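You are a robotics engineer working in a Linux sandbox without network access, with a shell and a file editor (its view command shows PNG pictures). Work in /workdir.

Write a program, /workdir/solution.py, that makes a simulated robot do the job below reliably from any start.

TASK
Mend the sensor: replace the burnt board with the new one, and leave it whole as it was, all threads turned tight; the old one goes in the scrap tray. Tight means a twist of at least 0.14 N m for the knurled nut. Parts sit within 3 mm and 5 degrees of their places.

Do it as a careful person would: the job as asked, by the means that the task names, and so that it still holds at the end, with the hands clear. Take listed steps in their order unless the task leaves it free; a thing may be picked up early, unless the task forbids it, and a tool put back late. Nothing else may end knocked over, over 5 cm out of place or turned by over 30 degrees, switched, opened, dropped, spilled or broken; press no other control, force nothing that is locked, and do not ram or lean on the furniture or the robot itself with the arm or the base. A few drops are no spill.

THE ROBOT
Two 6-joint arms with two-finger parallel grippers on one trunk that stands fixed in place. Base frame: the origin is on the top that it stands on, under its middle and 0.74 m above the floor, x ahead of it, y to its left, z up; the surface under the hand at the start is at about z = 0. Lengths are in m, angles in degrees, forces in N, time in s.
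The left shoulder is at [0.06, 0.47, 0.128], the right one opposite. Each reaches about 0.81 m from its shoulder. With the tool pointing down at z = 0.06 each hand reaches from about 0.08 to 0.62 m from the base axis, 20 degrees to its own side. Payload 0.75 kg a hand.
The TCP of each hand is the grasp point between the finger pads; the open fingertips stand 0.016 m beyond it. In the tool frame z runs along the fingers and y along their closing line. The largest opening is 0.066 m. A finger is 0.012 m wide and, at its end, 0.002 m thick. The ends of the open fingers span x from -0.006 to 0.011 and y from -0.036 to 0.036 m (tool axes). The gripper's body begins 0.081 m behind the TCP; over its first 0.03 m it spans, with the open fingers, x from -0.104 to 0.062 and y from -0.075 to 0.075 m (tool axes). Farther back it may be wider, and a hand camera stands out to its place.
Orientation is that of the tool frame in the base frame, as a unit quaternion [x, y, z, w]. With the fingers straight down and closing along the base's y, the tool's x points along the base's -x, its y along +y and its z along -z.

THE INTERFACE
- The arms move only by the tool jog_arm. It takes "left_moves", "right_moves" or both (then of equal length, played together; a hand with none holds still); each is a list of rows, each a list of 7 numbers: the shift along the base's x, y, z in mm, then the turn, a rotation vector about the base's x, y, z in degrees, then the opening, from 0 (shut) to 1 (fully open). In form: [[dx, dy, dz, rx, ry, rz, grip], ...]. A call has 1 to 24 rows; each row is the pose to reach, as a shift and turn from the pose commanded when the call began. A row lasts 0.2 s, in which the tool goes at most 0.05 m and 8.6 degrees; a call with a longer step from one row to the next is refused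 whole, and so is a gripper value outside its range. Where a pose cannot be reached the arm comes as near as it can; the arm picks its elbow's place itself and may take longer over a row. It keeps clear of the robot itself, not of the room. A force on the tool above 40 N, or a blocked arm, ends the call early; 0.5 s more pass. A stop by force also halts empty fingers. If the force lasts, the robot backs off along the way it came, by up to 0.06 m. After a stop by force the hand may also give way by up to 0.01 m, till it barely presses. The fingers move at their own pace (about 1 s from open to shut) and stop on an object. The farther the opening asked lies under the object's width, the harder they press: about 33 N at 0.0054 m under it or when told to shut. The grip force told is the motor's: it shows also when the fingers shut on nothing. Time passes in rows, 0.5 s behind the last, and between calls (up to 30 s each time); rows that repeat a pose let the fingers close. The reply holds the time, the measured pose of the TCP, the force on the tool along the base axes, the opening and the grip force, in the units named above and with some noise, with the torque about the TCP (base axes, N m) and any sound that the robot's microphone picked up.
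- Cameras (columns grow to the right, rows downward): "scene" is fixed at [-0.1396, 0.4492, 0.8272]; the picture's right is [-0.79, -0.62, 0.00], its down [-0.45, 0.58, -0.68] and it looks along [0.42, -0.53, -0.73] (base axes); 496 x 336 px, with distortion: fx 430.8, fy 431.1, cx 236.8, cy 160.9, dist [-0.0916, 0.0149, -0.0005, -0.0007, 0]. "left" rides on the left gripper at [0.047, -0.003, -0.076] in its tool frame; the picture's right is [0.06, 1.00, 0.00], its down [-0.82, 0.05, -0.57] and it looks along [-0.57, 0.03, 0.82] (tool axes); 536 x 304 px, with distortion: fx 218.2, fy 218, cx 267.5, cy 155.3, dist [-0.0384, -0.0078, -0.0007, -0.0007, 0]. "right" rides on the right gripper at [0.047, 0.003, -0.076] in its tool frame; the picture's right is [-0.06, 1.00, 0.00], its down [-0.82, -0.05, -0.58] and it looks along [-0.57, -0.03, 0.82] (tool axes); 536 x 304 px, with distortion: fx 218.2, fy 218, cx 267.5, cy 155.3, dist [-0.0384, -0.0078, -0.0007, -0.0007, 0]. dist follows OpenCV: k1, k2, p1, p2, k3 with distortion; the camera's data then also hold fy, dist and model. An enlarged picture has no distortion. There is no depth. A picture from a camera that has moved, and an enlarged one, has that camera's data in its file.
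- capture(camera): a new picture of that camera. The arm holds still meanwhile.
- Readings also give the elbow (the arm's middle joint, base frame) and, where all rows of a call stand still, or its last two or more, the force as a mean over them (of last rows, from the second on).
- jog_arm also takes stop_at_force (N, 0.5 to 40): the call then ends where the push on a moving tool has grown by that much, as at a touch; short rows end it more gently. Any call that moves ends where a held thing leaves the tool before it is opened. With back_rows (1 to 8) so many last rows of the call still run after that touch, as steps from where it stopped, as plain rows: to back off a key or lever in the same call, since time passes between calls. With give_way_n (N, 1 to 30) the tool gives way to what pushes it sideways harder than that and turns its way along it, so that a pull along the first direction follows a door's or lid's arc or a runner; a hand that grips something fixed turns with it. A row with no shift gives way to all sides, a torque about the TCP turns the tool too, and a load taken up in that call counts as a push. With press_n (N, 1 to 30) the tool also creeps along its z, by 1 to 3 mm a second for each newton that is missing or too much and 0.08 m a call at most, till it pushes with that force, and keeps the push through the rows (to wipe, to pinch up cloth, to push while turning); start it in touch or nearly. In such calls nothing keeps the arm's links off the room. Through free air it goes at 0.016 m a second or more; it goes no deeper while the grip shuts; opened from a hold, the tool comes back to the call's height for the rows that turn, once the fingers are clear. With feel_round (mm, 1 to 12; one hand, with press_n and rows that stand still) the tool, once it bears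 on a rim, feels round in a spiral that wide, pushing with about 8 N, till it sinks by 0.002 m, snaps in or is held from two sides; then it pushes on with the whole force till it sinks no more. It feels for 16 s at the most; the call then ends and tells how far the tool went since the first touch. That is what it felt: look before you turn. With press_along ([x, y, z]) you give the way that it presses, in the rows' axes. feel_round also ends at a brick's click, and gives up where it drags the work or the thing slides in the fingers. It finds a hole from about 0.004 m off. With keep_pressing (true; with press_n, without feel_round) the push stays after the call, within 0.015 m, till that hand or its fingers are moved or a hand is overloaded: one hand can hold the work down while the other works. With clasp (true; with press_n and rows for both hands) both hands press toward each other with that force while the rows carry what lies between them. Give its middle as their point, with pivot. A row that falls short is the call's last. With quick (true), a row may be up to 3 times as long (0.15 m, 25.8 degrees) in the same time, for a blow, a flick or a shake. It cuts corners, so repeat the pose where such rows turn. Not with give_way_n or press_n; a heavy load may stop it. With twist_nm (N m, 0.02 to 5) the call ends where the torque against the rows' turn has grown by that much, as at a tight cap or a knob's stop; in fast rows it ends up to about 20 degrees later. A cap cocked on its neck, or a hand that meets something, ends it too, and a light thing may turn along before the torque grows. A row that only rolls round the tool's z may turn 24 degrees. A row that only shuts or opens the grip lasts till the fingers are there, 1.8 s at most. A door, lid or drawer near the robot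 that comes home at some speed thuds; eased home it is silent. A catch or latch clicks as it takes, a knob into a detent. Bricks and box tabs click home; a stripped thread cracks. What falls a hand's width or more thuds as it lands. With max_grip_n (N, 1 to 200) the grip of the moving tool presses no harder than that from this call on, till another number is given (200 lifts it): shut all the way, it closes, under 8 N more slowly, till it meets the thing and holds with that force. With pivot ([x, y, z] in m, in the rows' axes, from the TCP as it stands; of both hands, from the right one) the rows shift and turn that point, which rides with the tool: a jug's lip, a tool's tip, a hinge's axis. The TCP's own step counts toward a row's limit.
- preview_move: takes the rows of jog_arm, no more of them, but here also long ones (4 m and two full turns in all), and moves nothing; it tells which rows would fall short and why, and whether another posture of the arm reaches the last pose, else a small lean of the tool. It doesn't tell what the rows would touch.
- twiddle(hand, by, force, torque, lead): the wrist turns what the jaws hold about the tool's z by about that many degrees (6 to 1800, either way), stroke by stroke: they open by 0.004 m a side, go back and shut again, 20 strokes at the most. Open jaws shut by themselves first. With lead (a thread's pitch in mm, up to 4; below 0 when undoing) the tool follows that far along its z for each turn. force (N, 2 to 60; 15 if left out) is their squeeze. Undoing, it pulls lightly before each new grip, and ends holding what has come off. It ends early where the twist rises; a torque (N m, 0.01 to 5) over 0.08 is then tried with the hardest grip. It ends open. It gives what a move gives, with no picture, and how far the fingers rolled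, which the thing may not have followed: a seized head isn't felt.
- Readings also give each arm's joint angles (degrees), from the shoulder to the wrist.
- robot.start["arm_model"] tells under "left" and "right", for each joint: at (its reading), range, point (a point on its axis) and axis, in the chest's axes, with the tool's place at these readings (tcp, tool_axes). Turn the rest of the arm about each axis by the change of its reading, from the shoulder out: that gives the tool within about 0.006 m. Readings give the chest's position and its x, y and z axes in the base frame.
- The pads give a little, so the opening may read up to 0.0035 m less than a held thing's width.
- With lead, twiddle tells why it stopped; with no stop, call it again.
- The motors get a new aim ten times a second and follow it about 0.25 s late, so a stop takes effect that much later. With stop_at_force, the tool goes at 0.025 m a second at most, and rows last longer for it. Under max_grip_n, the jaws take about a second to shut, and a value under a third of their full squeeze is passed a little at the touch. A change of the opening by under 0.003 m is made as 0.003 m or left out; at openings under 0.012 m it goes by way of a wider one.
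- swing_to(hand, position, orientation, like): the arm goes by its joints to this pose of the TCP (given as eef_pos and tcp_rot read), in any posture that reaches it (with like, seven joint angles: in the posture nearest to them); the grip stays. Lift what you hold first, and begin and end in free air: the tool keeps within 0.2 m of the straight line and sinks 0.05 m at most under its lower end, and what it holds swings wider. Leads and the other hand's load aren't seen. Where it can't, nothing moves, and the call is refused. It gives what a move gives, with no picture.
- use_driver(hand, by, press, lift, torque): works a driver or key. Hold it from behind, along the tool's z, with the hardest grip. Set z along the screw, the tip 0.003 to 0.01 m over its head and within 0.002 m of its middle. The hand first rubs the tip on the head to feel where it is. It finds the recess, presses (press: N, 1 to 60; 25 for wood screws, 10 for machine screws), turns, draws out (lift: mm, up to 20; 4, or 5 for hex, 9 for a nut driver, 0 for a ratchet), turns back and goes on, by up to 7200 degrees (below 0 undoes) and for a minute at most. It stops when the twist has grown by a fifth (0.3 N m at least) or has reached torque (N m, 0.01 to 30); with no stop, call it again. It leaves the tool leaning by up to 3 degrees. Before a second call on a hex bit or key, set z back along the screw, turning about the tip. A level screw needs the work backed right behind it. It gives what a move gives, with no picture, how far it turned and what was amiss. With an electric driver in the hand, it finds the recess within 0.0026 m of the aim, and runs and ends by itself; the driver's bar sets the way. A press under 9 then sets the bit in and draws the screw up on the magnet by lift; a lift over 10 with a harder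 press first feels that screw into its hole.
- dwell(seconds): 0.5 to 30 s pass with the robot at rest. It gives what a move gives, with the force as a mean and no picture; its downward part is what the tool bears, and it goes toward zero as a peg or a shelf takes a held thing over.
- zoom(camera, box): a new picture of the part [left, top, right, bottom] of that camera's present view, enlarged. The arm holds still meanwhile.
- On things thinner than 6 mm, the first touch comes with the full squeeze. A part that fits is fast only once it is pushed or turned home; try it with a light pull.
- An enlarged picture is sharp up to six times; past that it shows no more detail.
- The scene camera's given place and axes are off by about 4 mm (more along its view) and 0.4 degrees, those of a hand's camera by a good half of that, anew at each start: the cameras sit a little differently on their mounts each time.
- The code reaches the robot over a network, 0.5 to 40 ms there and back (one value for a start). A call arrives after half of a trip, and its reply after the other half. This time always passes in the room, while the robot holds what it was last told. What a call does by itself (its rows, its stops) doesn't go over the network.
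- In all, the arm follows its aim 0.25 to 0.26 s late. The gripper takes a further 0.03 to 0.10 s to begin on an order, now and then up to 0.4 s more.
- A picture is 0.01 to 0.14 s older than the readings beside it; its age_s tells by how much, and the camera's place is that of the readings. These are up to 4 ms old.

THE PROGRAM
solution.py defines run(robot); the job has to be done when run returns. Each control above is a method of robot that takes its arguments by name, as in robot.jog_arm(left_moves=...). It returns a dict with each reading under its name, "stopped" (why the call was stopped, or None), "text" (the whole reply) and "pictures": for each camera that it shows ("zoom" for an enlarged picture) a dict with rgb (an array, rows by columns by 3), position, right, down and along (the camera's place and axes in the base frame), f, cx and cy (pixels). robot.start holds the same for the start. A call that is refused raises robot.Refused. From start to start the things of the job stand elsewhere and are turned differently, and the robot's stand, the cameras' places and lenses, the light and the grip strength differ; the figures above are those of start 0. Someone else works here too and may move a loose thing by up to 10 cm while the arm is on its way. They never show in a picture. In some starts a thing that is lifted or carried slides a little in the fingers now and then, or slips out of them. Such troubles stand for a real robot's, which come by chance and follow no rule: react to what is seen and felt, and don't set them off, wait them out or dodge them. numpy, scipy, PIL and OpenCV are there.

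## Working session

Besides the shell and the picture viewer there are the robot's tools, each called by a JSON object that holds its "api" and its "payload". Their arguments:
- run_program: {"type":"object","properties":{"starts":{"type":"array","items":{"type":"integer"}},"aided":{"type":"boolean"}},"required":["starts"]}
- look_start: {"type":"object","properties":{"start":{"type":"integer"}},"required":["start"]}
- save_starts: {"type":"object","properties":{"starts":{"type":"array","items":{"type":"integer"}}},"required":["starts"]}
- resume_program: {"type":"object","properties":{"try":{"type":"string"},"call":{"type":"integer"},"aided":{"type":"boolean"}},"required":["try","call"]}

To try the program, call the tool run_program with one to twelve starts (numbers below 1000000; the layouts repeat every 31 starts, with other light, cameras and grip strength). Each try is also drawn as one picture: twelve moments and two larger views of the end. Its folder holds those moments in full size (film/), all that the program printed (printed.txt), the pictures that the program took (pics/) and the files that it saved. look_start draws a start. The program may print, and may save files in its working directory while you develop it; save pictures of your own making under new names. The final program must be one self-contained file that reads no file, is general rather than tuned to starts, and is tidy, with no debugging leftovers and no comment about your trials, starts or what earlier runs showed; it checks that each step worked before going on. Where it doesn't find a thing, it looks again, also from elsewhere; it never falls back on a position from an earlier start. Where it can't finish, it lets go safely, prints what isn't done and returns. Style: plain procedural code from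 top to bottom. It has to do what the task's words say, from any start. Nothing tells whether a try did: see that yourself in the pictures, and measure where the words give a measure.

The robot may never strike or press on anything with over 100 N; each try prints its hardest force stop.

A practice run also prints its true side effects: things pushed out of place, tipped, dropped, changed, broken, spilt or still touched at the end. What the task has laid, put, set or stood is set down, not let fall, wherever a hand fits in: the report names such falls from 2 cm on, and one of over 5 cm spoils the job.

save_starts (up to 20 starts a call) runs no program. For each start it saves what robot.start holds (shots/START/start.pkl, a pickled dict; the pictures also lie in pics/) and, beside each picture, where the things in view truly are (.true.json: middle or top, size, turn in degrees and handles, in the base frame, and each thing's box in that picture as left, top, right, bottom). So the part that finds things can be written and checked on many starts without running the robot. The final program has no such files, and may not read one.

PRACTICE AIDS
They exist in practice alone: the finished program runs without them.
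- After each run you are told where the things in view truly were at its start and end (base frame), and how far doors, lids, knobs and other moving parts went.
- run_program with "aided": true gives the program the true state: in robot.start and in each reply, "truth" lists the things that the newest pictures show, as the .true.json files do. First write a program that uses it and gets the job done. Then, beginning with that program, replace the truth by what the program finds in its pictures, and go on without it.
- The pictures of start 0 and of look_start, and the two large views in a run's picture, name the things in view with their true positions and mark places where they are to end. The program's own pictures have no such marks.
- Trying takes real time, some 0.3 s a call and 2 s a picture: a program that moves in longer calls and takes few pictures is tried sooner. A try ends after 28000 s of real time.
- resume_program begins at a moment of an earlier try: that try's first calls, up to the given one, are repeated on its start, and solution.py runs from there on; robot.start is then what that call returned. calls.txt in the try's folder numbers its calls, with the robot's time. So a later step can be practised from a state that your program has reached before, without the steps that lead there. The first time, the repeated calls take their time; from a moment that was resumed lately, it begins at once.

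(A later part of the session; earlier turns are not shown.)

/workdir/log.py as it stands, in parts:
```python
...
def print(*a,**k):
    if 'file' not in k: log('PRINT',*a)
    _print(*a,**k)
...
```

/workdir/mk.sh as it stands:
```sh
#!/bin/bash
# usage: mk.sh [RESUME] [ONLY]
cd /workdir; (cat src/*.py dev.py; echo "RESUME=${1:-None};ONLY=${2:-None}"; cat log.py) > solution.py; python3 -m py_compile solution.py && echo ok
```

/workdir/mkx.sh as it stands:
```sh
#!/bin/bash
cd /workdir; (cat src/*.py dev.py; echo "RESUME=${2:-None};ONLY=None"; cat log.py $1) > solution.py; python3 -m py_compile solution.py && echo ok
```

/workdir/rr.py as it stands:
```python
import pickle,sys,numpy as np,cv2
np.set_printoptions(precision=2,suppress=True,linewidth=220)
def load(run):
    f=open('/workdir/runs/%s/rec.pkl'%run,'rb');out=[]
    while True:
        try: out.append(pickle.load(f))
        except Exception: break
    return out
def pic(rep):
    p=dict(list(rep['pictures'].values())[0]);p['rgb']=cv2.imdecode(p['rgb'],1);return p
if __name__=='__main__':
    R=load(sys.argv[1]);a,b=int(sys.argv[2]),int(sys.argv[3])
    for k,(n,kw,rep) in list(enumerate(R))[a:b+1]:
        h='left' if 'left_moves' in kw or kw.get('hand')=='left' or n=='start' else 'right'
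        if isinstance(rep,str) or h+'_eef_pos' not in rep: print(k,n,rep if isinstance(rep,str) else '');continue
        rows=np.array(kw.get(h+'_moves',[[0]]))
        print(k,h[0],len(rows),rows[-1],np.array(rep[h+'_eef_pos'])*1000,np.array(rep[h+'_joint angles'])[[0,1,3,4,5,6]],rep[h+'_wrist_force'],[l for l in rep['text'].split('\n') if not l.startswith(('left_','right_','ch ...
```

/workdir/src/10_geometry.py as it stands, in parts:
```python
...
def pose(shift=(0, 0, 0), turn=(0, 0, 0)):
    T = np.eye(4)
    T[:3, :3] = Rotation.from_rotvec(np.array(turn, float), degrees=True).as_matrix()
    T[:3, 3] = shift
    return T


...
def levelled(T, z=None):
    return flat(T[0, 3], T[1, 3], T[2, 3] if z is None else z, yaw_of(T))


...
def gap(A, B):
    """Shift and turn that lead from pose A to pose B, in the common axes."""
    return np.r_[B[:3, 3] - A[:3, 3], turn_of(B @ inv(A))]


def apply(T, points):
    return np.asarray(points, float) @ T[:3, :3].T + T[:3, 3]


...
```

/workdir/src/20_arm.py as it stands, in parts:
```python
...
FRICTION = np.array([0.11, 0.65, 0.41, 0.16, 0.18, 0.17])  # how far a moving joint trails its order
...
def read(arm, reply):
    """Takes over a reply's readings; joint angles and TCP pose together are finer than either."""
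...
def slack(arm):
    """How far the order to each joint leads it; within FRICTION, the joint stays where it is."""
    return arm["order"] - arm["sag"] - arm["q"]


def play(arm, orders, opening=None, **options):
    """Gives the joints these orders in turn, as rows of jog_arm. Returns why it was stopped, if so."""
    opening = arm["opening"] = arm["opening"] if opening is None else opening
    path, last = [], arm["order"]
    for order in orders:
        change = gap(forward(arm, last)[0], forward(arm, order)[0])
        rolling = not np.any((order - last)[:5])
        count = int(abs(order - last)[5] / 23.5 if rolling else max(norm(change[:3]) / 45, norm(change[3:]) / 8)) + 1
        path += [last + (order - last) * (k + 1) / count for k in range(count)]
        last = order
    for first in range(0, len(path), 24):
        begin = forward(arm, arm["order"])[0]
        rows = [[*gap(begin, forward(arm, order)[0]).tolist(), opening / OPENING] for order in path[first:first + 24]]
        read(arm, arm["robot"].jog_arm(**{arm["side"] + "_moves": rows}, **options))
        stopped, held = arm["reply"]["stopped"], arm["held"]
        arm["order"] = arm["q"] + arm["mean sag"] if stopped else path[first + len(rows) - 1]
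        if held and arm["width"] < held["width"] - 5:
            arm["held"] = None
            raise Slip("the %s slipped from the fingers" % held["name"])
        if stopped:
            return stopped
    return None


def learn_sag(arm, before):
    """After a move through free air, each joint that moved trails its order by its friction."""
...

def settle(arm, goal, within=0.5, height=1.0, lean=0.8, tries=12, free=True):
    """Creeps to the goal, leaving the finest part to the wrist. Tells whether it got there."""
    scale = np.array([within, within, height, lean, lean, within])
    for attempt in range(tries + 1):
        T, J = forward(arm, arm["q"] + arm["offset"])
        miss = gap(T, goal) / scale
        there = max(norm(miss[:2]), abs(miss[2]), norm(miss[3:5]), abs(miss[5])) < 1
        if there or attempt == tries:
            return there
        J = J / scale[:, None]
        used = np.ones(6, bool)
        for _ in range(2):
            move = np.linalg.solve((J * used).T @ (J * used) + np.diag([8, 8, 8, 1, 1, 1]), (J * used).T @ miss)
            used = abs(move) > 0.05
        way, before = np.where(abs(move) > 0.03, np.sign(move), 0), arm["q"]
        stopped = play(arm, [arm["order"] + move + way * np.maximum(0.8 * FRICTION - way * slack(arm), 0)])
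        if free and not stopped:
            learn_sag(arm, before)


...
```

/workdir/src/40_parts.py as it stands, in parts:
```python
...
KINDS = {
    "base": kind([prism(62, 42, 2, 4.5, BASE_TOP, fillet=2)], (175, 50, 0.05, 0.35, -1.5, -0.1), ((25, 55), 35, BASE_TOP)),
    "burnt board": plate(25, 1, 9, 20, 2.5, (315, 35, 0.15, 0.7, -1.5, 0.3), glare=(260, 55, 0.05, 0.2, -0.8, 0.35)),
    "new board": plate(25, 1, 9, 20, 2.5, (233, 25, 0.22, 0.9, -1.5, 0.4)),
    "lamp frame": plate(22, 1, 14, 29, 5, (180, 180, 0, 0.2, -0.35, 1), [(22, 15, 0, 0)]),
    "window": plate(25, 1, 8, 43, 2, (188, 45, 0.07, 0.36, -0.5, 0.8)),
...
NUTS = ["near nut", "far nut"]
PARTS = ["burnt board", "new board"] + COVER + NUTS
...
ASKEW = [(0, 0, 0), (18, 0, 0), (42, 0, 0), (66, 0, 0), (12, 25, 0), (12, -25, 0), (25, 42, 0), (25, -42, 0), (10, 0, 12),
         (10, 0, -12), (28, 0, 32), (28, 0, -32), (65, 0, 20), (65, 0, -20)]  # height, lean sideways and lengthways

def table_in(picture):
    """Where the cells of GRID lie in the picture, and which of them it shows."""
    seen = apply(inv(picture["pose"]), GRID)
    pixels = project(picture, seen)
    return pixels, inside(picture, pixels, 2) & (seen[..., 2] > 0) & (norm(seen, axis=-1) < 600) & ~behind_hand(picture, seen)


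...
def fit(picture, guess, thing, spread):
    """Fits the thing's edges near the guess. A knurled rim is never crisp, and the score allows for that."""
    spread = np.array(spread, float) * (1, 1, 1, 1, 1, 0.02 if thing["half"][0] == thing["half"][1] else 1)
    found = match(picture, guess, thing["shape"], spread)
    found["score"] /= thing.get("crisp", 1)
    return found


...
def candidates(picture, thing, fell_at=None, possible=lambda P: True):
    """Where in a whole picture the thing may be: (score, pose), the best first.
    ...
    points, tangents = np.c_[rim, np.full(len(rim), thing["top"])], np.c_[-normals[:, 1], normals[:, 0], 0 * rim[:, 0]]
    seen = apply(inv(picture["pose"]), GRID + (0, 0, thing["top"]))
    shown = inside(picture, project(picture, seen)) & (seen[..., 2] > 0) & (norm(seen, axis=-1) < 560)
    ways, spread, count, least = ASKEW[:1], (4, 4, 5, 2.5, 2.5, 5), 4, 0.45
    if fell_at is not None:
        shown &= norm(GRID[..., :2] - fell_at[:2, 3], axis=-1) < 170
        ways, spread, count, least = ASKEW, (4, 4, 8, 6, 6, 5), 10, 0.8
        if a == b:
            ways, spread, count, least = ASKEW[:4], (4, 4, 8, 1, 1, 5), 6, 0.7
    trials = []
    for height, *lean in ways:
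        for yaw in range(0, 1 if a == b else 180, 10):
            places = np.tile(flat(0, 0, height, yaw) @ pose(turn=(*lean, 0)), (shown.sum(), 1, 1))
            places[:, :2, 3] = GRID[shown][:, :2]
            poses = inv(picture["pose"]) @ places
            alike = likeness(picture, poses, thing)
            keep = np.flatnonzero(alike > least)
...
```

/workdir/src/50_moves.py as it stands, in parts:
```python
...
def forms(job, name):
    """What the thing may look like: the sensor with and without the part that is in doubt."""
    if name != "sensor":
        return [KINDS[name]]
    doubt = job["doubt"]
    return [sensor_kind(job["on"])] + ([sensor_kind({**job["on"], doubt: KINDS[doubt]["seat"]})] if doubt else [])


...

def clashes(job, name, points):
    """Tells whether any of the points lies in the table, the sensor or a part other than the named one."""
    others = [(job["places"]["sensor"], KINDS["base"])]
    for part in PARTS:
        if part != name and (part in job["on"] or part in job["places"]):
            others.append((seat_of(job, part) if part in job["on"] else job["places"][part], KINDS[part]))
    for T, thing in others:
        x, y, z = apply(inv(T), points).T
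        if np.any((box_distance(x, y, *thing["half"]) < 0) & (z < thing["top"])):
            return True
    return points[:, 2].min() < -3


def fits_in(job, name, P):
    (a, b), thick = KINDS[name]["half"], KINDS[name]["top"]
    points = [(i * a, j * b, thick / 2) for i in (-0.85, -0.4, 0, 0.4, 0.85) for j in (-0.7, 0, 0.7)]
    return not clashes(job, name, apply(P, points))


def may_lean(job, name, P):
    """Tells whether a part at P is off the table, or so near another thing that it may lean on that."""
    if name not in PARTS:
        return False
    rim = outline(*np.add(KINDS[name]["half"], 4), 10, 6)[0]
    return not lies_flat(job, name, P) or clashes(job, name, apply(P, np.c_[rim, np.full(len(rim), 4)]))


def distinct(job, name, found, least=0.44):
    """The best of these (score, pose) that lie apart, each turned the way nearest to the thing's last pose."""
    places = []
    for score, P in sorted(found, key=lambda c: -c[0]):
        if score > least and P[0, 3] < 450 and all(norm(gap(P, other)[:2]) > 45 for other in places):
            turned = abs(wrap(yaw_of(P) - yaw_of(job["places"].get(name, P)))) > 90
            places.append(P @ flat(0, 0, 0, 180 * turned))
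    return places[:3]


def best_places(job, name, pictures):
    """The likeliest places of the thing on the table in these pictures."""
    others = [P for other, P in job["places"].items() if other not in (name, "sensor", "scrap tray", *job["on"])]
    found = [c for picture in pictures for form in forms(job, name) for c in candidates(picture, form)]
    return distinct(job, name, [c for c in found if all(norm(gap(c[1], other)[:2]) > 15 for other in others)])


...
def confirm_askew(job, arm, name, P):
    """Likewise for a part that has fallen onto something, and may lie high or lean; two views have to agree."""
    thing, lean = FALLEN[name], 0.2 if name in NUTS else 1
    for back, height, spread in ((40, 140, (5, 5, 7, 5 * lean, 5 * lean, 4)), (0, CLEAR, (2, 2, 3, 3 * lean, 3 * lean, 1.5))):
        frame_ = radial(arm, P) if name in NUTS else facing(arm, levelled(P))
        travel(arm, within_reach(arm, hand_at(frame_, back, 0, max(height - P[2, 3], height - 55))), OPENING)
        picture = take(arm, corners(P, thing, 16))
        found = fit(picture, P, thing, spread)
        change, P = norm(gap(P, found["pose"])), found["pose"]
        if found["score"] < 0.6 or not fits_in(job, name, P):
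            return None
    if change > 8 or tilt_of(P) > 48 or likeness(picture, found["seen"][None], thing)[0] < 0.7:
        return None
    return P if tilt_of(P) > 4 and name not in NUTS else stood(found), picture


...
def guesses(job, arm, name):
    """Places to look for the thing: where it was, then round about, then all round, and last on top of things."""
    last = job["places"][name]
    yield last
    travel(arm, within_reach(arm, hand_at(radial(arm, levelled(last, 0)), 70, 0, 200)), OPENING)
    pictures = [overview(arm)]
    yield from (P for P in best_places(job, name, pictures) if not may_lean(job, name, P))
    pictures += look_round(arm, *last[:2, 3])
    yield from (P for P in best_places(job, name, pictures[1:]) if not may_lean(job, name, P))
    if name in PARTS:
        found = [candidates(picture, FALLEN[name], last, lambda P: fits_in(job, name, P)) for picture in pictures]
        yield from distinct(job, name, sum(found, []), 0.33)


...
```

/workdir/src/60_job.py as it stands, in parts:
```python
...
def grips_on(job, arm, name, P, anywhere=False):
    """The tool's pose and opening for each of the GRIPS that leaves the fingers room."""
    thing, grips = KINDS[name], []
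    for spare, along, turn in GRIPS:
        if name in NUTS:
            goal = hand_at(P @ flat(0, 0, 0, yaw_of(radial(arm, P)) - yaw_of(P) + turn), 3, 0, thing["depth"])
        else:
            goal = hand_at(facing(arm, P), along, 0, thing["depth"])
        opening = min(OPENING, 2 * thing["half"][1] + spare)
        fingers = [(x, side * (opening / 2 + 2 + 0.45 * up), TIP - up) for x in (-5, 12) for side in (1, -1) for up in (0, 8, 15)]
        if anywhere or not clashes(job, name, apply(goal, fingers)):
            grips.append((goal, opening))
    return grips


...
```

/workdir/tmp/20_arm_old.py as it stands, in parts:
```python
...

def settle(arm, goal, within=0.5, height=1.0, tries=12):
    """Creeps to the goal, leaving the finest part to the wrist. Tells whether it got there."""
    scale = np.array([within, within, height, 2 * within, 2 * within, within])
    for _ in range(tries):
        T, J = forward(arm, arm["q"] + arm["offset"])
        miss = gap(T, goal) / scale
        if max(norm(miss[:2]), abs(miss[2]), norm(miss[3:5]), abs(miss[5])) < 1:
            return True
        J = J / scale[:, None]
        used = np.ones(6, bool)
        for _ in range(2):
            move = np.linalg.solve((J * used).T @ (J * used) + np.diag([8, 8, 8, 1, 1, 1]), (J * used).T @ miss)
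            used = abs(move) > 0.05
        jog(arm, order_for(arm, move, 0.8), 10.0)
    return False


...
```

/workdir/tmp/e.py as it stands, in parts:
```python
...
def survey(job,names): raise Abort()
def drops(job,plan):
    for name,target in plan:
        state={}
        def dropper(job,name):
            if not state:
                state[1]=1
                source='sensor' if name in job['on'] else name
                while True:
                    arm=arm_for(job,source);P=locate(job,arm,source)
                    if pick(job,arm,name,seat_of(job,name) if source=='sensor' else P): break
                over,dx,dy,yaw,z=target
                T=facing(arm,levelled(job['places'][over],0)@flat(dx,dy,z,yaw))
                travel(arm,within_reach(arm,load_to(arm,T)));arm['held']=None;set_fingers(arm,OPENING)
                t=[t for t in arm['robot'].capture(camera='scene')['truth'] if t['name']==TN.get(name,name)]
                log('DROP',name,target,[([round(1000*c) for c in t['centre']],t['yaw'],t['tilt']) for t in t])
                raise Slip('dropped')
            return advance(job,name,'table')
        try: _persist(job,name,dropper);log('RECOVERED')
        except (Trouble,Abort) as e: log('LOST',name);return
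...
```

View /workdir/m.png

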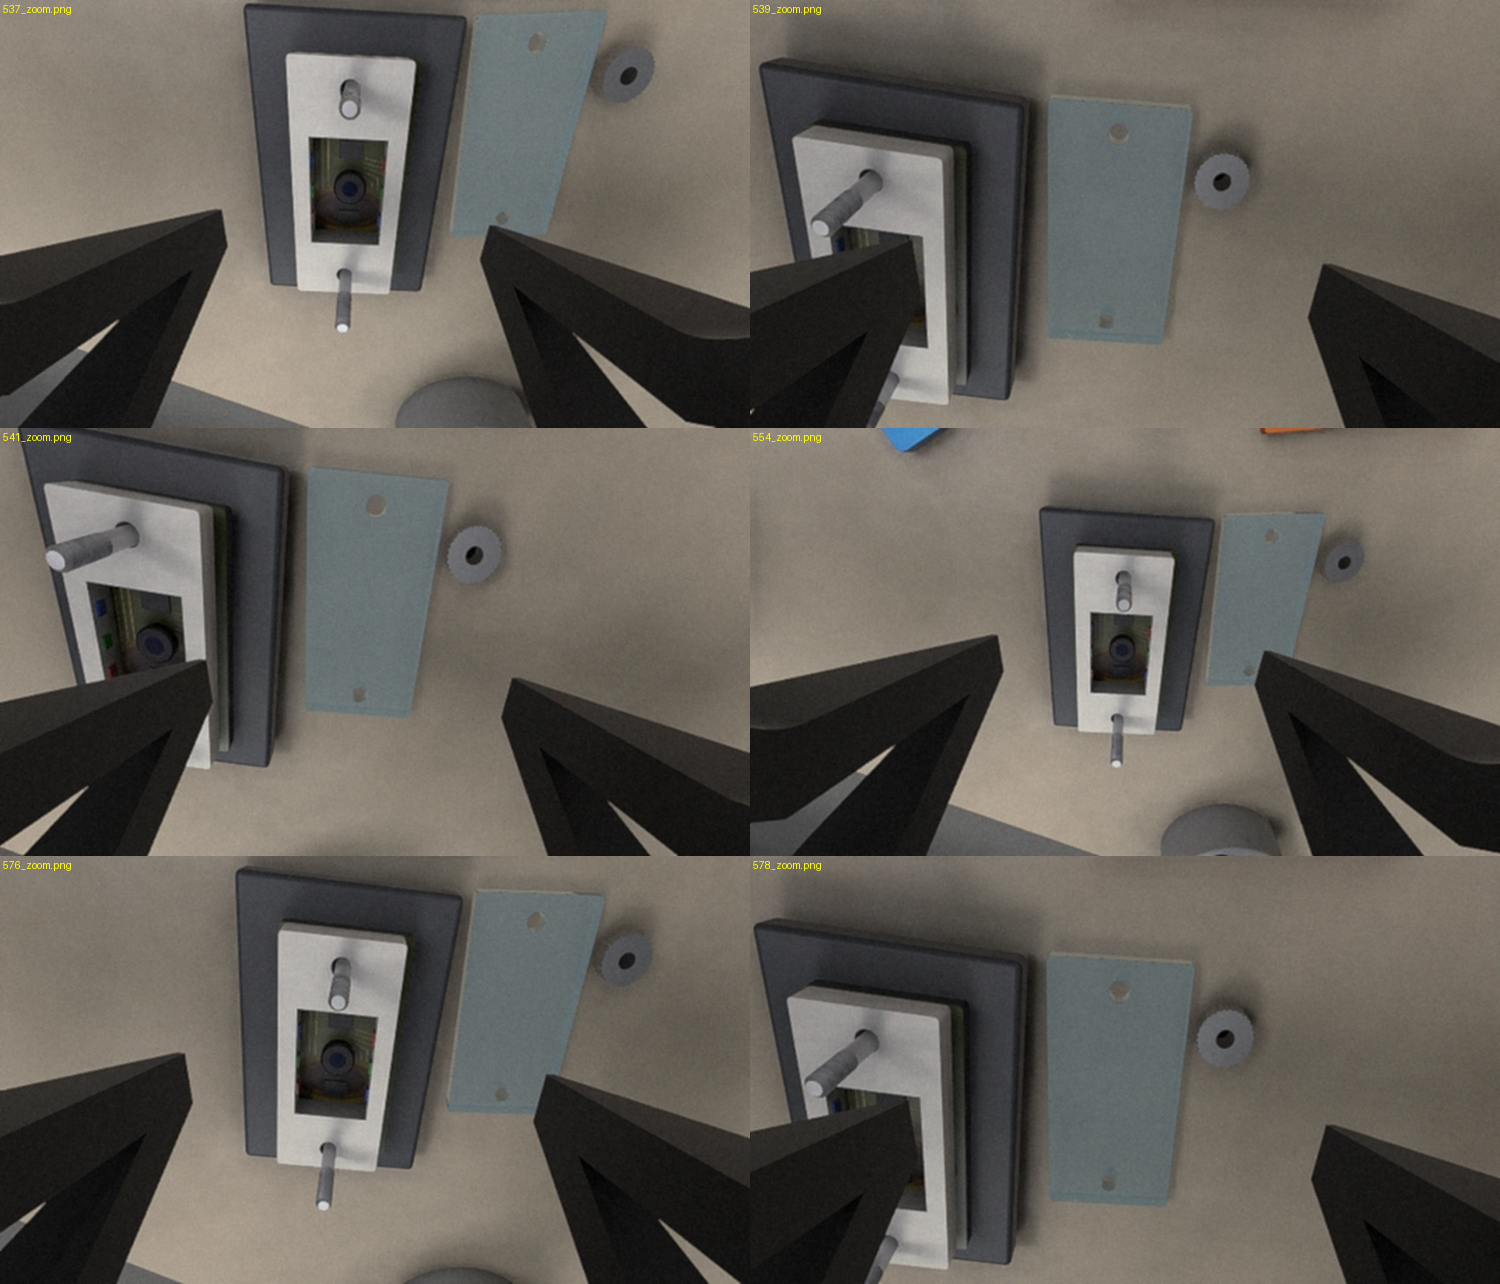

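```bash
cd /workdir && python3 - <<'E'
p='src/50_moves.py';s=open(p).read()
for old,new in [('''def clashes(job, name, points):
    """Tells whether any of the points lies in the table, the sensor or a part other than the named one."""
    others = [(job["places"]["sensor"], KINDS["base"])]
    for part in PARTS:
        if part != name and (''','''def clashes(job, points, but):
    """Tells whether any of the points lies in the table, the sensor or a part, but for the named ones."""
    others = [(job["places"]["sensor"], KINDS["base"])]
    for part in PARTS:
        if part not in but and ('''),
('return not clashes(job, name, apply(P, points))','return not clashes(job, apply(P, points), [name] + NUTS)'),
('clashes(job, name, apply(P, np.c_[rim, np.full(len(rim), 4)]))','clashes(job, apply(P, np.c_[rim, np.full(len(rim), 4)]), [name])'),
('''    yield from (P for P in best_places(job, name, pictures) if not may_lean(job, name, P))
''','''    yield from best_places(job, name, pictures)
'''),
('''    yield from (P for P in best_places(job, name, pictures[1:]) if not may_lean(job, name, P))
''','''    yield from best_places(job, name, pictures[1:])
'''),
('''    others = [P for other, P in job["places"].items() if other not in (name, "sensor", "scrap tray", *job["on"])]
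    found = [c for picture in pictures for form in forms(job, name) for c in candidates(picture, form)]
    return distinct(job, name, [c for c in found if all(norm(gap(c[1], other)[:2]) > 15 for other in others)])
''','''    others = [P for other, P in job["places"].items() if other not in (name, "scrap tray", *job["on"])]

    def vacant(P):
        return name == "sensor" or all(norm(gap(P, other)[:2]) > (35 if other is job["places"].get("sensor") else 15)
                                       for other in others)

    found = [c for picture in pictures for form in forms(job, name) for c in candidates(picture, form, None, vacant)]
    return distinct(job, name, found, 0.33 if name == "window" else 0.44)
'''),
('def distinct(job, name, found, least=0.44):','def distinct(job, name, found, least):'),
('''        found = fit(picture, P, thing, spread)
        change, P''','''        tried = [P] + [levelled(P, z) @ pose(turn=(*turn, 0)) for z, *turn in ASKEW[:3] if back and name not in NUTS]
        found = max((fit(picture, guess, thing, spread) for guess in tried), key=lambda found: found["score"])
        change, P''')]:
    assert old in s,old
    s=s.replace(old,new)
open(p,'w').write(s)
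p='src/60_job.py';s=open(p).read()
s=s.replace('clashes(job, name, apply(goal, fingers))','clashes(job, apply(goal, fingers), [name])')
open(p,'w').write(s)
p='src/40_parts.py';s=open(p).read()
a=s.index('ASKEW = ');b=s.index('\n\n\ndef table_in')
s=s[:a]+'''ASKEW = [(0, 0, 0), (12, 25, 0), (12, -25, 0), (25, 42, 0), (25, -42, 0), (10, 0, 12), (10, 0, -12), (28, 0, 32),
         (28, 0, -32), (65, 0, 20), (65, 0, -20), (18, 0, 0), (42, 0, 0), (66, 0, 0)]  # height, lean sideways and lengthways'''+s[b:]
s=s.replace('ASKEW[:4], (4, 4, 8, 1, 1, 5)','[way for way in ASKEW if not any(way[1:])], (4, 4, 8, 1, 1, 5)')
open(p,'w').write(s)
E
sed -n '/^def best_places/,/^def note_places/p' src/50_moves.py
```

```text
def best_places(job, name, pictures):
    """The likeliest places of the thing on the table in these pictures."""
    others = [P for other, P in job["places"].items() if other not in (name, "scrap tray", *job["on"])]

    def vacant(P):
        return name == "sensor" or all(norm(gap(P, other)[:2]) > (35 if other is job["places"].get("sensor") else 15)
                                       for other in others)

    found = [c for picture in pictures for form in forms(job, name) for c in candidates(picture, form, None, vacant)]
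    return distinct(job, name, found, 0.33 if name == "window" else 0.44)


def note_places(job, names, pictures):
```

```bash
cd /workdir && python3 - <<'E'
p='src/50_moves.py';s=open(p).read()
a=s.index('    others = [P for other, P in job["places"].items() if other not in (name, "scrap tray"');b=s.index('    found = [c for picture in pictures for form')
s=s[:a]+'''    others = [other for other in job["places"] if other not in (name, "scrap tray", *job["on"])]

    def vacant(P):
        return all(norm(gap(P, job["places"][other])[:2]) > (35 if other == "sensor" else 15) for other in others)

'''+s[b:]
open(p,'w').write(s)
E
(echo "SEED=1;COUNT=12;NAMES=['window','gel carrier','bezel']"; sed 's/drops(job,plan)$/drops(job,plan[6:])/' exp5.py) > tmp/e.py; ./mkx.sh tmp/e.py "'022_start17/job6_279.pkl'"
```

```text
ok
```

{"api": "resume_program", "payload": {"try": "022_start17", "call": 279, "aided": true}}

```text
start 17: the program ran to its end; ended at 537 s after 165 calls; force stops 0; side effects: none; picture: runs/034_start17/film.png
truly, at the start (base frame, m): sensor base middle [0.133, 0.17, 0.041], turned -154.0 degrees; board middle [0.333, 0.27, 0.008], turned -102.0 degrees; lamp frame middle [0.133, 0.17, 0.036], turned -154.0 degrees; acrylic window middle [0.133, 0.17, 0.047], turned -154.0 degrees; gel carrier middle [0.133, 0.17, 0.06], turned -154.0 degrees; sensor bezel middle [0.133, 0.17, 0.063], turned -154.0 degrees; knurled nut middle [0.168, 0.186, 0.073], turned -154.0 degrees; knurled nut middle [0.099, 0.153, 0.073], turned -154.0 degrees; burnt board middle [0.133, 0.17, 0.028], turned -154.0 degrees; scrap top [0.325, -0.137, 0.004], turned -95.0 degrees; backdrop cloth middle [0.324, 0.508, 0.02], its own corners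 [[0.223, 0.583, 0.005], [0.269, 0.487, 0.001], [0.374, 0.417, 0.001], [0.364, 0.628, 0.001]], 28% lying open; touch sensor leaflet middle [0.548, 0.166, 0.133], turned -89.0 degrees; scrap tray middle [0.325, -0.137, 0.013], turned -95.0 degrees
truly, at the end (base frame, m): sensor base middle [0.133, 0.17, 0.041], turned -154.0 degrees; board middle [0.333, 0.27, 0.008], turned -102.0 degrees; lamp frame middle [0.134, 0.169, 0.036], turned -153.0 degrees; acrylic window middle [0.271, 0.033, 0.004], turned -34.0 degrees; gel carrier middle [0.033, 0.309, 0.01], turned -156.0 degrees; sensor bezel middle [0.211, 0.292, 0.004], turned -35.0 degrees; knurled nut middle [0.217, 0.096, 0.007], turned 139.0 degrees; knurled nut middle [0.239, 0.212, 0.007], turned -157.0 degrees; burnt board middle [0.133, 0.17, 0.028], turned -154.0 degrees; scrap top [0.325, -0.137, 0.004], turned -95.0 degrees; scrap tray middle [0.325, -0.137, 0.013], turned -95.0 degrees
Trying again: dropped
Trying again: dropped
Trying again: the fingers met something on their way down
Trying again: row 2 steps farther than a row can; nothing moved
Trying again: row 2 steps farther than a row can; nothing moved
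Trying again: row 2 steps farther than a row can; nothing moved
Trying again: row 2 steps farther than a row can; nothing moved
Trying again: row 2 steps farther than a row can; nothing moved
```

```bash
cd /workdir; grep -vE "rec |cand" runs/034_start17/log.txt | cut -c1-190; python3 rr.py 034_start17 108 125 | cut -c1-330
```

```text
[4 380]  located left window (178.8 39.8 -0.0 135.5) [(180, 42, 0, -45.0, 0)]  2
[4 380]   down (176.6 41.9 18.0) open 66
[6 382]   settle True (-0.3 -0.8 1.7 -0.1 -0.1 0.3)
[7 383]   go z2 (0.1 1.2 0.0 -0.2 0.2 0.2) F(-0.1 -1.5 3.2) Tz-0.02 w65.9 
[10 386]   settle True (0.1 -0.2 -0.7 -0.5 0.2 -0.2)
[12 388]   shut window (177.1 40.8 17.2) F(1.2 -7.8 3.4) Tz0.01 w48.9 
[13 389]   go z16 (-0.5 1.9 -3.8 0.5 0.1 -0.0) F(0.7 -0.4 -6.5) Tz-0.05 w48.9 
[17 394] DROP window ('sensor', 3, -32, 42, 100) [([214, 134, 8], -153.0, 5)]
[17 394] PRINT Trying again: dropped
[22 398]  located left sensor (132.7 167.4 0.4 26.4) [(133, 170, 0, -154.0, 0)] {} 2
[25 402]  askew window None [(214, 134, 0, -153.0, 5)]
[31 410]  askew window (213.2 131.9 5.1 -0.1 -5.5) [(214, 134, 0, -153.0, 5)]
[31 410]  located left window (213.2 131.9 5.1 26.8) [(214, 134, 0, -153.0, 5)]  2
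[32 410]  spot window (270.0 30.0 145.5)
[32 410]   down (233.0 141.9 25.3) open 61
[33 411]   settle True (0.0 1.1 3.5 -0.4 0.2 0.4)
[34 413]   go z9 (1.1 -0.8 1.0 0.2 -0.0 0.0) F(0.4 -0.7 3.0) Tz0.08 w60.9 
[36 414]   settle True (-0.2 0.2 -0.7 0.3 0.2 -0.1)
[38 417]   shut window (232.3 141.7 24.8) F(0.4 -1.5 0.1) Tz0.04 w48.9 
[39 421]   go z92 (1.0 -0.9 -1.4 0.5 0.1 -0.4) F(-0.6 -1.5 -5.5) Tz-0.04 w48.9 
[43 427]   grasp False (-23.3 -0.0 -17.6 -0.3 0.1 0.1) [(271, 31, 40, -35.0, 0)] [(133, 170, 0, -154.0, 0)]
[45 431]   go z0 (0.3 -0.0 2.0 -0.2 -0.2 -0.1) F(0.4 -0.7 7.6) Tz-0.08 w48.9 
[50 435]  located left window (269.8 31.2 0.2 145.8) [(271, 33, 0, -34.0, 0)]  2
[50 435] RECOVERED
[54 438]  located left gel carrier (289.2 129.7 0.7 123.7) [(289, 132, 0, -56.0, 0)]  2
[54 438]   down (287.6 132.2 19.2) open 66
[55 439]   settle True (-0.8 0.6 3.7 0.3 0.0 -0.1)
[56 441]   go z3 (0.0 -0.5 0.1 -0.3 -0.4 -0.2) F(0.5 -1.2 3.0) Tz-0.04 w65.9 
[56 441]   settle True (0.0 -0.5 0.1 -0.3 -0.4 -0.2)
[58 443]   shut gel carrier (288.2 131.0 19.3) F(0.0 -1.1 -0.5) Tz-0.02 w42.8 
[59 444]   go z18 (0.2 0.1 -2.2 -0.2 -0.1 0.0) F(0.4 -0.7 -5.4) Tz-0.01 w42.8 
[63 450] DROP gel carrier ('sensor', -6, 38, 13, 100) [([33, 309, 10], -156.0, 0)]
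[63 450] PRINT Trying again: dropped
[68 453]  located left sensor (132.9 167.5 0.3 26.5) [(133, 170, 0, -154.0, 0)] {} 2
[71 455]  askew gel carrier None [(33, 309, 0, -156.0, 0)]
[86 480]   go z52 (5.5 1.6 29.2 0.2 -0.1 -0.4) F(-0.6 -0.2 2.8) Tz0.02 w65.9 
[87 480]  located left gel carrier (31.7 307.5 1.6 24.0) [(33, 309, 0, -156.0, 0)]  2
[88 480]  spot gel carrier (360.0 130.0 116.4)
[88 480]   down (34.4 308.7 20.1) open 66
[89 481]   go z26 (20.6 8.9 54.3 0.2 -0.0 -0.3) F(0.1 -0.4 4.4) Tz-0.01 w65.9 
[93 484]   settle False (20.3 8.9 57.5 0.2 0.0 -0.2)
[94 485]   go z4 (20.4 8.5 75.1 0.1 -0.1 0.4) F(0.5 -1.6 2.0) Tz0.01 w65.9 
[99 489]   settle False (127.3 34.0 230.3 -5.7 -31.1 -5.5)
[99 489] PRINT Trying again: the fingers met something on their way down
[101 492]   go z132 (21.8 118.8 152.1 15.5 -68.8 -12.1) F(0.1 -0.2 2.1) Tz-0.14 w65.9 
[103 495]   go z105 (-11.9 50.2 195.9 64.7 -110.3 -56.6) F(-1.4 -1.7 0.1) Tz0.16 w65.9 
[105 498]   go z98 (-62.6 59.3 171.8 81.0 -122.2 -63.0) F(-2.9 -4.2 -3.5) Tz0.01 w65.9 
[108 499]   go z200 (-30.2 -2.8 68.1 -145.1 42.3 64.4) F(-2.4 -2.6 -5.3) Tz0.05 w65.9 
[111 501]   go z255 (-125.4 66.7 12.0 43.3 -135.1 -50.6) F(-1.7 -4.4 -4.7) Tz0.02 w65.9 
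[114 502] PRINT Trying again: row 2 steps farther than a row can; nothing moved
[117 504]   go z132 (-74.3 49.5 136.4 94.4 -120.1 -66.1) F(0.7 4.1 2.9) Tz0.09 w65.9 
[120 507]   go z200 (-7.1 -28.0 93.2 -98.9 29.6 54.4) F(-1.7 0.4 -3.7) Tz0.20 w65.9 
[123 510]   go z255 (-83.1 27.7 31.1 27.0 -130.1 -112.4) F(0.0 -0.3 3.0) Tz0.06 w65.9 
[126 510] PRINT Trying again: row 2 steps farther than a row can; nothing moved
[129 513]   go z132 (-26.9 12.1 147.2 -65.5 105.1 100.5) F(-1.8 0.2 3.4) Tz0.00 w65.9 
[132 516]   go z200 (-37.8 14.0 68.4 -105.3 55.3 56.5) F(-4.0 -2.6 2.6) Tz0.08 w65.9 
[135 518]   go z255 (-135.4 82.5 17.4 9.6 -144.4 -92.9) F(1.5 1.9 4.4) Tz-0.10 w65.9 
[138 519] PRINT Trying again: row 2 steps farther than a row can; nothing moved
[141 521]   go z132 (-84.8 67.8 137.8 -58.2 124.8 84.0) F(0.9 2.9 5.5) Tz-0.08 w65.9 
[145 524]   go z200 (-56.4 -111.3 90.4 -98.1 36.4 51.4) F(1.4 4.1 -2.3) Tz0.10 w65.9 
[148 527]   go z255 (-141.8 -57.6 45.5 -32.3 121.1 126.8) F(-0.6 4.4 -3.5) Tz0.13 w65.9 
[151 528] PRINT Trying again: row 2 steps farther than a row can; nothing moved
[155 530]   go z132 (-86.2 -70.6 166.1 -60.9 91.2 106.0) F(0.6 3.1 -1.4) Tz0.02 w65.9 
[159 533]   go z200 (-36.5 -124.2 97.0 -90.2 27.6 57.5) F(1.0 0.2 1.1) Tz-0.18 w65.9 
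[162 536]   go z255 (-81.8 -143.5 46.7 49.4 -90.8 -89.5) F(1.8 7.2 -0.7) Tz-0.18 w65.9 
[165 537] PRINT Trying again: row 2 steps farther than a row can; nothing moved
[165 537] LOST gel carrier
108 l 6 [-43.98 -15.84  39.19  16.5  -14.55  16.59   1.  ] [ 91.4 234.7 280.9] [ 122.1   -0.3  157.6 -111.   125.6 -111.3] [-2.4, -2.6, -5.3] ['left hand out of reach, approached as far as the arm can: row 1 (row 1: joint 5 at its end (1 is at the shoulder); short by 0.006 m and 2.0 degrees)', "left joints allow a turn about the
109 capture 
110 l 24 [ 192.84  171.63 -123.5    30.87  -58.35  103.14    1.  ] [ 97.9 232.8 277. ] [ 120.1    0.9  157.6 -111.1  125.5 -112.1] [0.6, 3.7, 2.4] ['left hand out of reach, approached as far as the arm can: row 1 (row 1: joint 5 at its end (1 is at the shoulder); short by 0.011 m and 4.0 degrees)', "left joints allow a turn abou
111 l 14 [-137.95  338.2   149.92   16.61  -19.63   88.71    1.  ] [ 99.8 236.3 279.9] [ 120.2   -0.2  158.1 -111.1  125.5 -115.4] [-1.7, -4.4, -4.7] ['left hand out of reach, approached as far as the arm can: row 1 (row 1: joint 5 at its end (1 is at the shoulder); short by 0.01 m and 2.0 degrees)', "left joints allow a turn ab
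112 l 2 [ 0.  0.  0. -0. -0. -0.  1.] [ 99.8 236.4 279.9] [ 120.2   -0.3  158.1 -111.1  125.5 -115.4] [-1.8, -4.8, -5.8] ["left joints allow a turn about the tool's z of: [60.0, -290.0]"]
113 capture 
114 jog_arm row 2 steps farther than a row can; nothing moved
115 l 1 [-0.96  0.8  -4.11 -0.15 -0.01  0.42  1.  ] [ 99.9 236.8 279.4] [ 120.4   -0.3  158.1 -110.7  125.5 -115.3] [-0.3, -2.6, -0.1] ["left joints allow a turn about the tool's z of: [0.0, 0.0]"]
116 l 24 [-577.22 -122.05  332.76   31.33  -81.51   29.7     1.  ] [ 99.9 236.9 279.4] [ 120.4   -0.3  158.1 -110.7  125.5 -115.3] [-0.4, -2.6, -1.3] ['left hand out of reach, approached as far as the arm can: row 1 (row 1: joint 5 at its end (1 is at the shoulder); short by 0.015 m and 5.0 degrees)', "left joints allow a turn a
117 l 7 [-194.19 -102.45   -7.65    0.49  -24.89   -8.09    1.  ] [ 92.4 233.2 281.3] [ 121.6   -0.1  157.3 -111.2  125.5 -117. ] [0.7, 4.1, 2.9] ['left hand out of reach, approached as far as the arm can: row 1 (row 1: joint 5 at its end (1 is at the shoulder); short by 0.023 m and 2.0 degrees)', "left joints allow a turn about
118 zoom 
119 l 24 [  39.01 -171.3   132.45  101.57   22.92  -59.89    1.  ] [108.2 214.4 299.3] [ 108.4  -55.8  160.6 -118.1   45.8 -175. ] [-1.9, -2.2, -4.2] ['left hand out of reach, approached as far as the arm can: row 8 (row 8: joint 6 at its end (1 is at the shoulder); short by 0.006 m and 4.0 degrees)', "left joints allow a turn a
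120 l 20 [ 179.59 -230.76  266.05   49.02   52.73  -66.49    1.  ] [110.3 208.6 301.4] [ 103.8  -55.9  158.8 -117.8   39.1 -175.3] [-1.7, 0.4, -3.7] ['left hand out of reach, approached as far as the arm can: row 1 (row 1: joint 6 at its end (1 is at the shoulder); short by 0.006 m and 3.0 degrees)', "left joints allow a turn ab
121 capture 
122 l 24 [ -40.71   81.56 -285.97   31.43  -43.4   -87.04    1.  ] [106.4 208.6 304.2] [ 103.7  -56.4  158.7 -118.8   37.8 -175.1] [0.2, -3.9, 2.4] ['left hand out of reach, approached as far as the arm can: row 1 (row 1: joint 6 at its end (1 is at the shoulder); short by 0.029 m and 6.0 degrees)', "left joints allow a turn abo
123 l 12 [ 165.34  -47.16 -111.18  -13.08   -2.98  -13.      1.  ] [139.2 197.4 294.2] [  75.6  -51.7  160.1 -174.3   26.6 -119. ] [0.0, -0.3, 3.0] ['left hand out of reach, approached as far as the arm can: row 2 (row 2: joint 4 at its end (1 is at the shoulder); short by 0.005 m and 0.0 degrees)', "left joints allow a turn abo
124 l 2 [ 0.  0.  0. -0. -0.  0.  1.] [138.3 197.3 294.2] [  75.6  -51.7  160.1 -174.9   26.6 -118.9] [-0.8, -0.5, 2.1] ["left joints allow a turn about the tool's z of: [50.0, -290.0]"]
125 capture 
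```

```bash
cd /workdir && python3 rr.py 034_start17 84 101 | cut -c1-420; grep -l "out of reach" runs/02[0-2]*/calls.txt | head; python3 - <<'E'
import rr,glob
for f in sorted(glob.glob('/workdir/runs/02[12]_*')):
    run=f.split('/')[-1]
    R=rr.load(run);n=[(k,[l for l in r[2]['text'].split('\n') if 'out of reach' in l or 'short' in l][0][:200]) for k,r in enumerate(R) if not isinstance(r[2],str) and ('out of reach' in r[2].get('text','') or 'short by' in r[2].get('text',''))]
    print(run,len(n),n[:2])
E
```

```text
84 l 18 [ -71.35   52.91  -64.08   -0.69   -2.92 -103.8     1.  ] [ 60.  320.7 125.6] [ 89.1 -39.7 143.5   0.7  75.1 -69. ] [1.0, -4.1, 2.6] ["left joints allow a turn about the tool's z of: [100.0, -240.0]"]
85 zoom 
86 l 3 [-11.15  -0.62 -64.1    2.24  -0.06   0.48   1.  ] [ 54.1 319.2  93.7] [ 91.5 -35.8 147.9   0.6  67.9 -67. ] [-0.6, -0.2, 2.8] ["left hand out of reach, approached as far as the arm can: row 2 (row 2: the arm would meet the robot's body; short by 0.011 m and 0.0 degrees)", "left joints allow a turn about the tool's z of: [100.0, -240.0]"]
87 zoom 
88 capture 
89 l 2 [-18.53   2.53 -50.71  -0.12  -0.1    0.48   1.  ] [ 53.8 319.4  93.2] [ 91.6 -35.8 148.    0.6  67.8 -66.9] [0.1, -0.4, 4.4] ["left hand out of reach, approached as far as the arm can: row 1 (row 1: the arm would meet the robot's body; short by 0.029 m and 0.0 degrees)", "left joints allow a turn about the tool's z of: [100.0, -240.0]"]
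90 l 1 [-11.58  -0.97  -6.2   -1.14   3.02   2.18   1.  ] [ 53.7 319.5  93.1] [ 91.6 -35.7 148.    0.6  67.8 -66.9] [1.1, 0.2, 4.1] ["left hand out of reach, approached as far as the arm can: row 1 (row 1: the arm would meet the robot's body; short by 0.013 m and 4.0 degrees)", "left joints allow a turn about the tool's z of: [100.0, -240.0]"]
91 l 1 [-9.96 -1.42 -5.43 -1.18  2.67  2.86  1.  ] [ 53.7 319.6  93. ] [ 91.6 -35.7 148.    0.6  67.8 -66.9] [1.1, 0.1, 2.5] ["left hand out of reach, approached as far as the arm can: row 1 (row 1: the arm would meet the robot's body; short by 0.011 m and 4.0 degrees)", "left joints allow a turn about the tool's z of: [100.0, -240.0]"]
92 l 1 [-8.23 -1.81 -4.84 -1.21  2.31  3.12  1.  ] [ 53.7 319.7  92.9] [ 91.6 -35.7 148.    0.6  67.8 -66.9] [0.4, -0.3, 2.7] ["left hand out of reach, approached as far as the arm can: row 1 (row 1: the arm would meet the robot's body; short by 0.009 m and 4.0 degrees)", "left joints allow a turn about the tool's z of: [100.0, -240.0]"]
93 l 1 [-6.36 -2.12 -4.39 -1.23  1.93  3.36  1.  ] [ 53.5 319.5  92.4] [ 91.6 -35.7 148.1   0.7  67.6 -66.8] [-0.1, -3.0, 3.1] ["left hand out of reach, approached as far as the arm can: row 1 (row 1: the arm would meet the robot's body; short by 0.007 m and 4.0 degrees)", "left joints allow a turn about the tool's z of: [100.0, -240.0]"]
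94 l 14 [ 14.05  29.54 -48.91  -0.53  -5.54   2.91   1.  ] [ 53.7 319.1  92. ] [ 91.7 -35.7 148.1   0.6  67.4 -66.1] [0.5, -1.6, 2.0] ["left hand out of reach, approached as far as the arm can: row 3 (row 3: the arm would meet the robot's body; short by 0.007 m and 1.0 degrees)", "left joints allow a turn about the tool's z of: [110.0, -240.0]"]
95 l 2 [ 31.49  34.28 -12.34  -1.99  -5.5   -2.99   1.  ] [ 53.7 319.2  91.9] [ 91.7 -35.7 148.2   0.6  67.4 -66.1] [0.7, -2.4, 1.8] ["left hand out of reach, approached as far as the arm can: row 1 (row 1: the arm would meet the robot's body; short by 0.024 m and 3.0 degrees)", "left joints allow a turn about the tool's z of: [110.0, -240.0]"]
96 l 2 [39.96 33.38  5.82 -2.24 -6.9   2.1   1.  ] [ 53.7 319.2  91.9] [ 91.7 -35.7 148.2   0.6  67.4 -66.1] [0.6, -1.5, 1.2] ["left hand out of reach, approached as far as the arm can: row 1 (row 1: the arm would meet the robot's body; short by 0.026 m and 4.0 degrees)", "left joints allow a turn about the tool's z of: [110.0, -240.0]"]
97 l 2 [43.42 28.13 25.43 -2.37 -8.67 -0.22  1.  ] [ 53.9 319.6  91.6] [ 91.6 -35.7 148.2   0.6  67.4 -66.2] [-0.9, -5.0, 0.9] ["left hand out of reach, approached as far as the arm can: row 1 (row 1: the arm would meet the robot's body; short by 0.028 m and 4.0 degrees)", "left joints allow a turn about the tool's z of: [110.0, -240.0]"]
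98 l 2 [40.43 17.32 44.16 -2.27 -9.76 -3.06  1.  ] [ 93.  336.6 131.8] [ 88.7 -44.8 145.1  -8.9  77.5 -70.3] [0.2, -0.9, -4.0] ["left joints allow a turn about the tool's z of: [100.0, -240.0]"]
99 l 3 [ 65.77   7.73 115.01  -3.91 -21.91  -2.95   1.  ] [160.5 343.  245.6] [ 89.8 -50.4 130.5 -30.1  91.4 -77.4] [1.1, -1.1, -3.8] ["left joints allow a turn about the tool's z of: [90.0, -250.0]"]
100 l 1 [ 0.97  1.4   3.27  0.66 -0.52  0.14  1.  ] [161.2 344.8 249.3] [ 90.6 -50.4 129.9 -30.9  92.6 -77.4] [1.3, -0.7, -5.5] ["left joints allow a turn about the tool's z of: [90.0, -250.0]"]
101 l 7 [ 23.09 -41.93  40.67  17.48 -38.79   2.41   1.  ] [184.4 302.2 294.8] [108.4 -30.  130.3 -64.5 108.4 -67.4] [0.1, -0.2, 2.1] ["left joints allow a turn about the tool's z of: [100.0, -240.0]"]
021_start0 0 []
021_start1 0 []
021_start13 0 []
021_start16 0 []
021_start23 0 []
021_start26 0 []
021_start29 0 []
021_start3 0 []
021_start5 0 []
021_start7 0 []
022_start0 0 []
022_start13 0 []
022_start16 0 []
022_start17 0 []
022_start2 0 []
022_start20 0 []
022_start22 0 []
022_start23 1 [(40, 'left hand out of reach, approached as far as the arm can: row 17 (row 17: joint 5 at its end (1 is at the shoulder); short by 0.004 m and 2.0 degrees)')]
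022_start25 0 []
022_start29 0 []
022_start7 1 [(269, "right hand out of reach, approached as far as the arm can: row 10 (row 10: the arm would meet the robot's body; short by 0.026 m and 3.0 degrees)")]
022_start9 0 []
```

```bash
cd /workdir && python3 rr.py 022_start23 39 42 | cut -c1-400;  python3 rr.py 022_start7 267 271 | cut -c1-400; grep -E "^\[2(6[5-9]|7[0-2]) " runs/022_start7/log.txt | cut -c1-200
```

```text
39 zoom 
40 l 17 [-32.47 -32.29 142.22   0.74  -1.37 -92.36   1.  ] [330.8  50.4 268.6] [  57.    43.1   14.1    0.5  123.1 -132.8] [-1.4, 3.1, 0.5] ['left hand out of reach, approached as far as the arm can: row 17 (row 17: joint 5 at its end (1 is at the shoulder); short by 0.004 m and 2.0 degrees)', "left joints allow a turn about the tool's z of: [40.0, -300.0]"]
41 l 2 [0. 0. 0. 0. 0. 0. 1.] [330.8  50.3 268.4] [  57.    43.2   14.1    0.5  123.1 -132.8] [0.6, -0.3, 1.7] ["left joints allow a turn about the tool's z of: [40.0, -300.0]"]
42 capture 
267 r 24 [   3.61   18.63 -153.38   -1.7    -6.2  -132.72    1.  ] [307.8 -32.1 120.8] [60.7 33.4 61.4 -0.6 88.3 -1.1] [0.2, 1.5, 3.3] ["right joints allow a turn about the tool's z of: [170.0, -170.0]"]
268 zoom 
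269 r 10 [-288.32  -10.43   -0.28   -1.36   -0.03   35.08    1.  ] [ 64.4 -45.  116.5] [90.  19.2 85.6 -1.3 80.9 -2.3] [6.1, 6.4, 0.2] ["right hand out of reach, approached as far as the arm can: row 10 (row 10: the arm would meet the robot's body; short by 0.026 m and 3.0 degrees)", "right joints allow a turn about the tool's z of: [0.0, -30.0]"]
270 zoom 
271 r 18 [ 275.63 -418.    166.81    2.22   -1.58  -94.52    1.  ] [ 318.4 -461.   291.2] [  2.3 -16.6  95.4  -0.3 103.3   3. ] [-4.4, 0.2, -4.7] ["right joints allow a turn about the tool's z of: [170.0, -170.0]"]
[266 356]    cand [('0.54', '(350.9 11.1)'), ('0.44', '(-1.6 -35.1)'), ('0.42', '(490.1 52.4)')]
[266 356]    cand [('0.82', '(339.2 155.7)'), ('0.79', '(338.1 152.5)'), ('0.45', '(363.4 32.0)'), ('0.38', '(480.9 142.7)')]
[266 356]    cand [('0.80', '(339.9 149.5)'), ('0.78', '(339.6 145.7)'), ('0.48', '(351.3 35.9)'), ('0.30', '(18.3 3.1)')]
[266 356]    cand [('0.58', '(335.7 21.7)'), ('0.45', '(14.0 -0.4)'), ('0.41', '(20.3 -0.7)'), ('0.40', '(16.8 1.0)')]
[267 362]   go z110 (-7.8 -14.2 -4.7 0.5 0.0 -0.1) F(0.2 1.5 3.3) Tz0.03 w66.1 
[268 362]    rec 0.27 n95 (-2.1 -5.8 -0.4 -0.0 0.2 -0.0) tilt 0.2
[269 365]   go z110 (45.2 -0.2 -9.6 -2.1 -0.5 -4.4) F(6.1 6.4 0.2) Tz0.16 w65.5 
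[270 365]    rec 0.41 n95 (15.6 -7.0 -0.7 0.2 0.1 0.0) tilt 0.3
[271 369]   go z265 (30.5 21.5 11.0 0.6 -1.5 1.4) F(-4.4 0.2 -4.7) Tz0.01 w66.1 
```

```bash
cd /workdir && python3 - <<'E'
p='src/20_arm.py';s=open(p).read()
for old,new in [('''        arm["order"] = arm["q"] + arm["mean sag"] if stopped else path[first + len(rows) - 1]
''','''        arm["order"] = path[first + len(rows) - 1]
        if stopped or "out of reach" in arm["reply"]["text"]:
            stopped = stopped or ("out of reach" if abs(slack(arm)).max() > 5 else None)
            arm["order"] = arm["q"] + arm["mean sag"]
'''),
('''        stopped = play(arm, [arm["order"] + move + way * np.maximum(0.8 * FRICTION - way * slack(arm), 0)])
        if free and not stopped:
            learn_sag(arm, before)
''','''        if play(arm, [arm["order"] + move + way * np.maximum(0.8 * FRICTION - way * slack(arm), 0)]):
            return False
        learn_sag(arm, before)
'''),
('tries=12, free=True):','tries=12):')]:
    assert old in s,old
    s=s.replace(old,new)
open(p,'w').write(s)
p='src/50_moves.py';s=open(p).read()
old='''        if score > least and P[0, 3] < 450 and all('''
new='''        if score > least and P[0, 3] < 450 and norm(P[:2, 3]) > 75 and all('''
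assert old in s
open(p,'w').write(s.replace(old,new))
E
grep -n "settle(" src/*.py; rm -rf old/src_035; cp -r src old/src_035; ./mk.sh None None
```

```text
src/20_arm.py:159:def settle(arm, goal, within=0.5, height=1.0, lean=0.8, tries=12):
src/60_job.py:14:    settle(arm, goal @ flat(0, 0, -18), 1.5, 4, 1.5, 4)
src/60_job.py:17:        settle(arm, goal, 1.0, 1.0, 1.2, 5)
src/60_job.py:136:        settle(arm, swung_up(arm, entry, 4), 0.6, 1.5, 1.2, 8)
src/60_job.py:173:        settle(arm, goal, 0.8, 1.3, 1.3, 8)
ok
```

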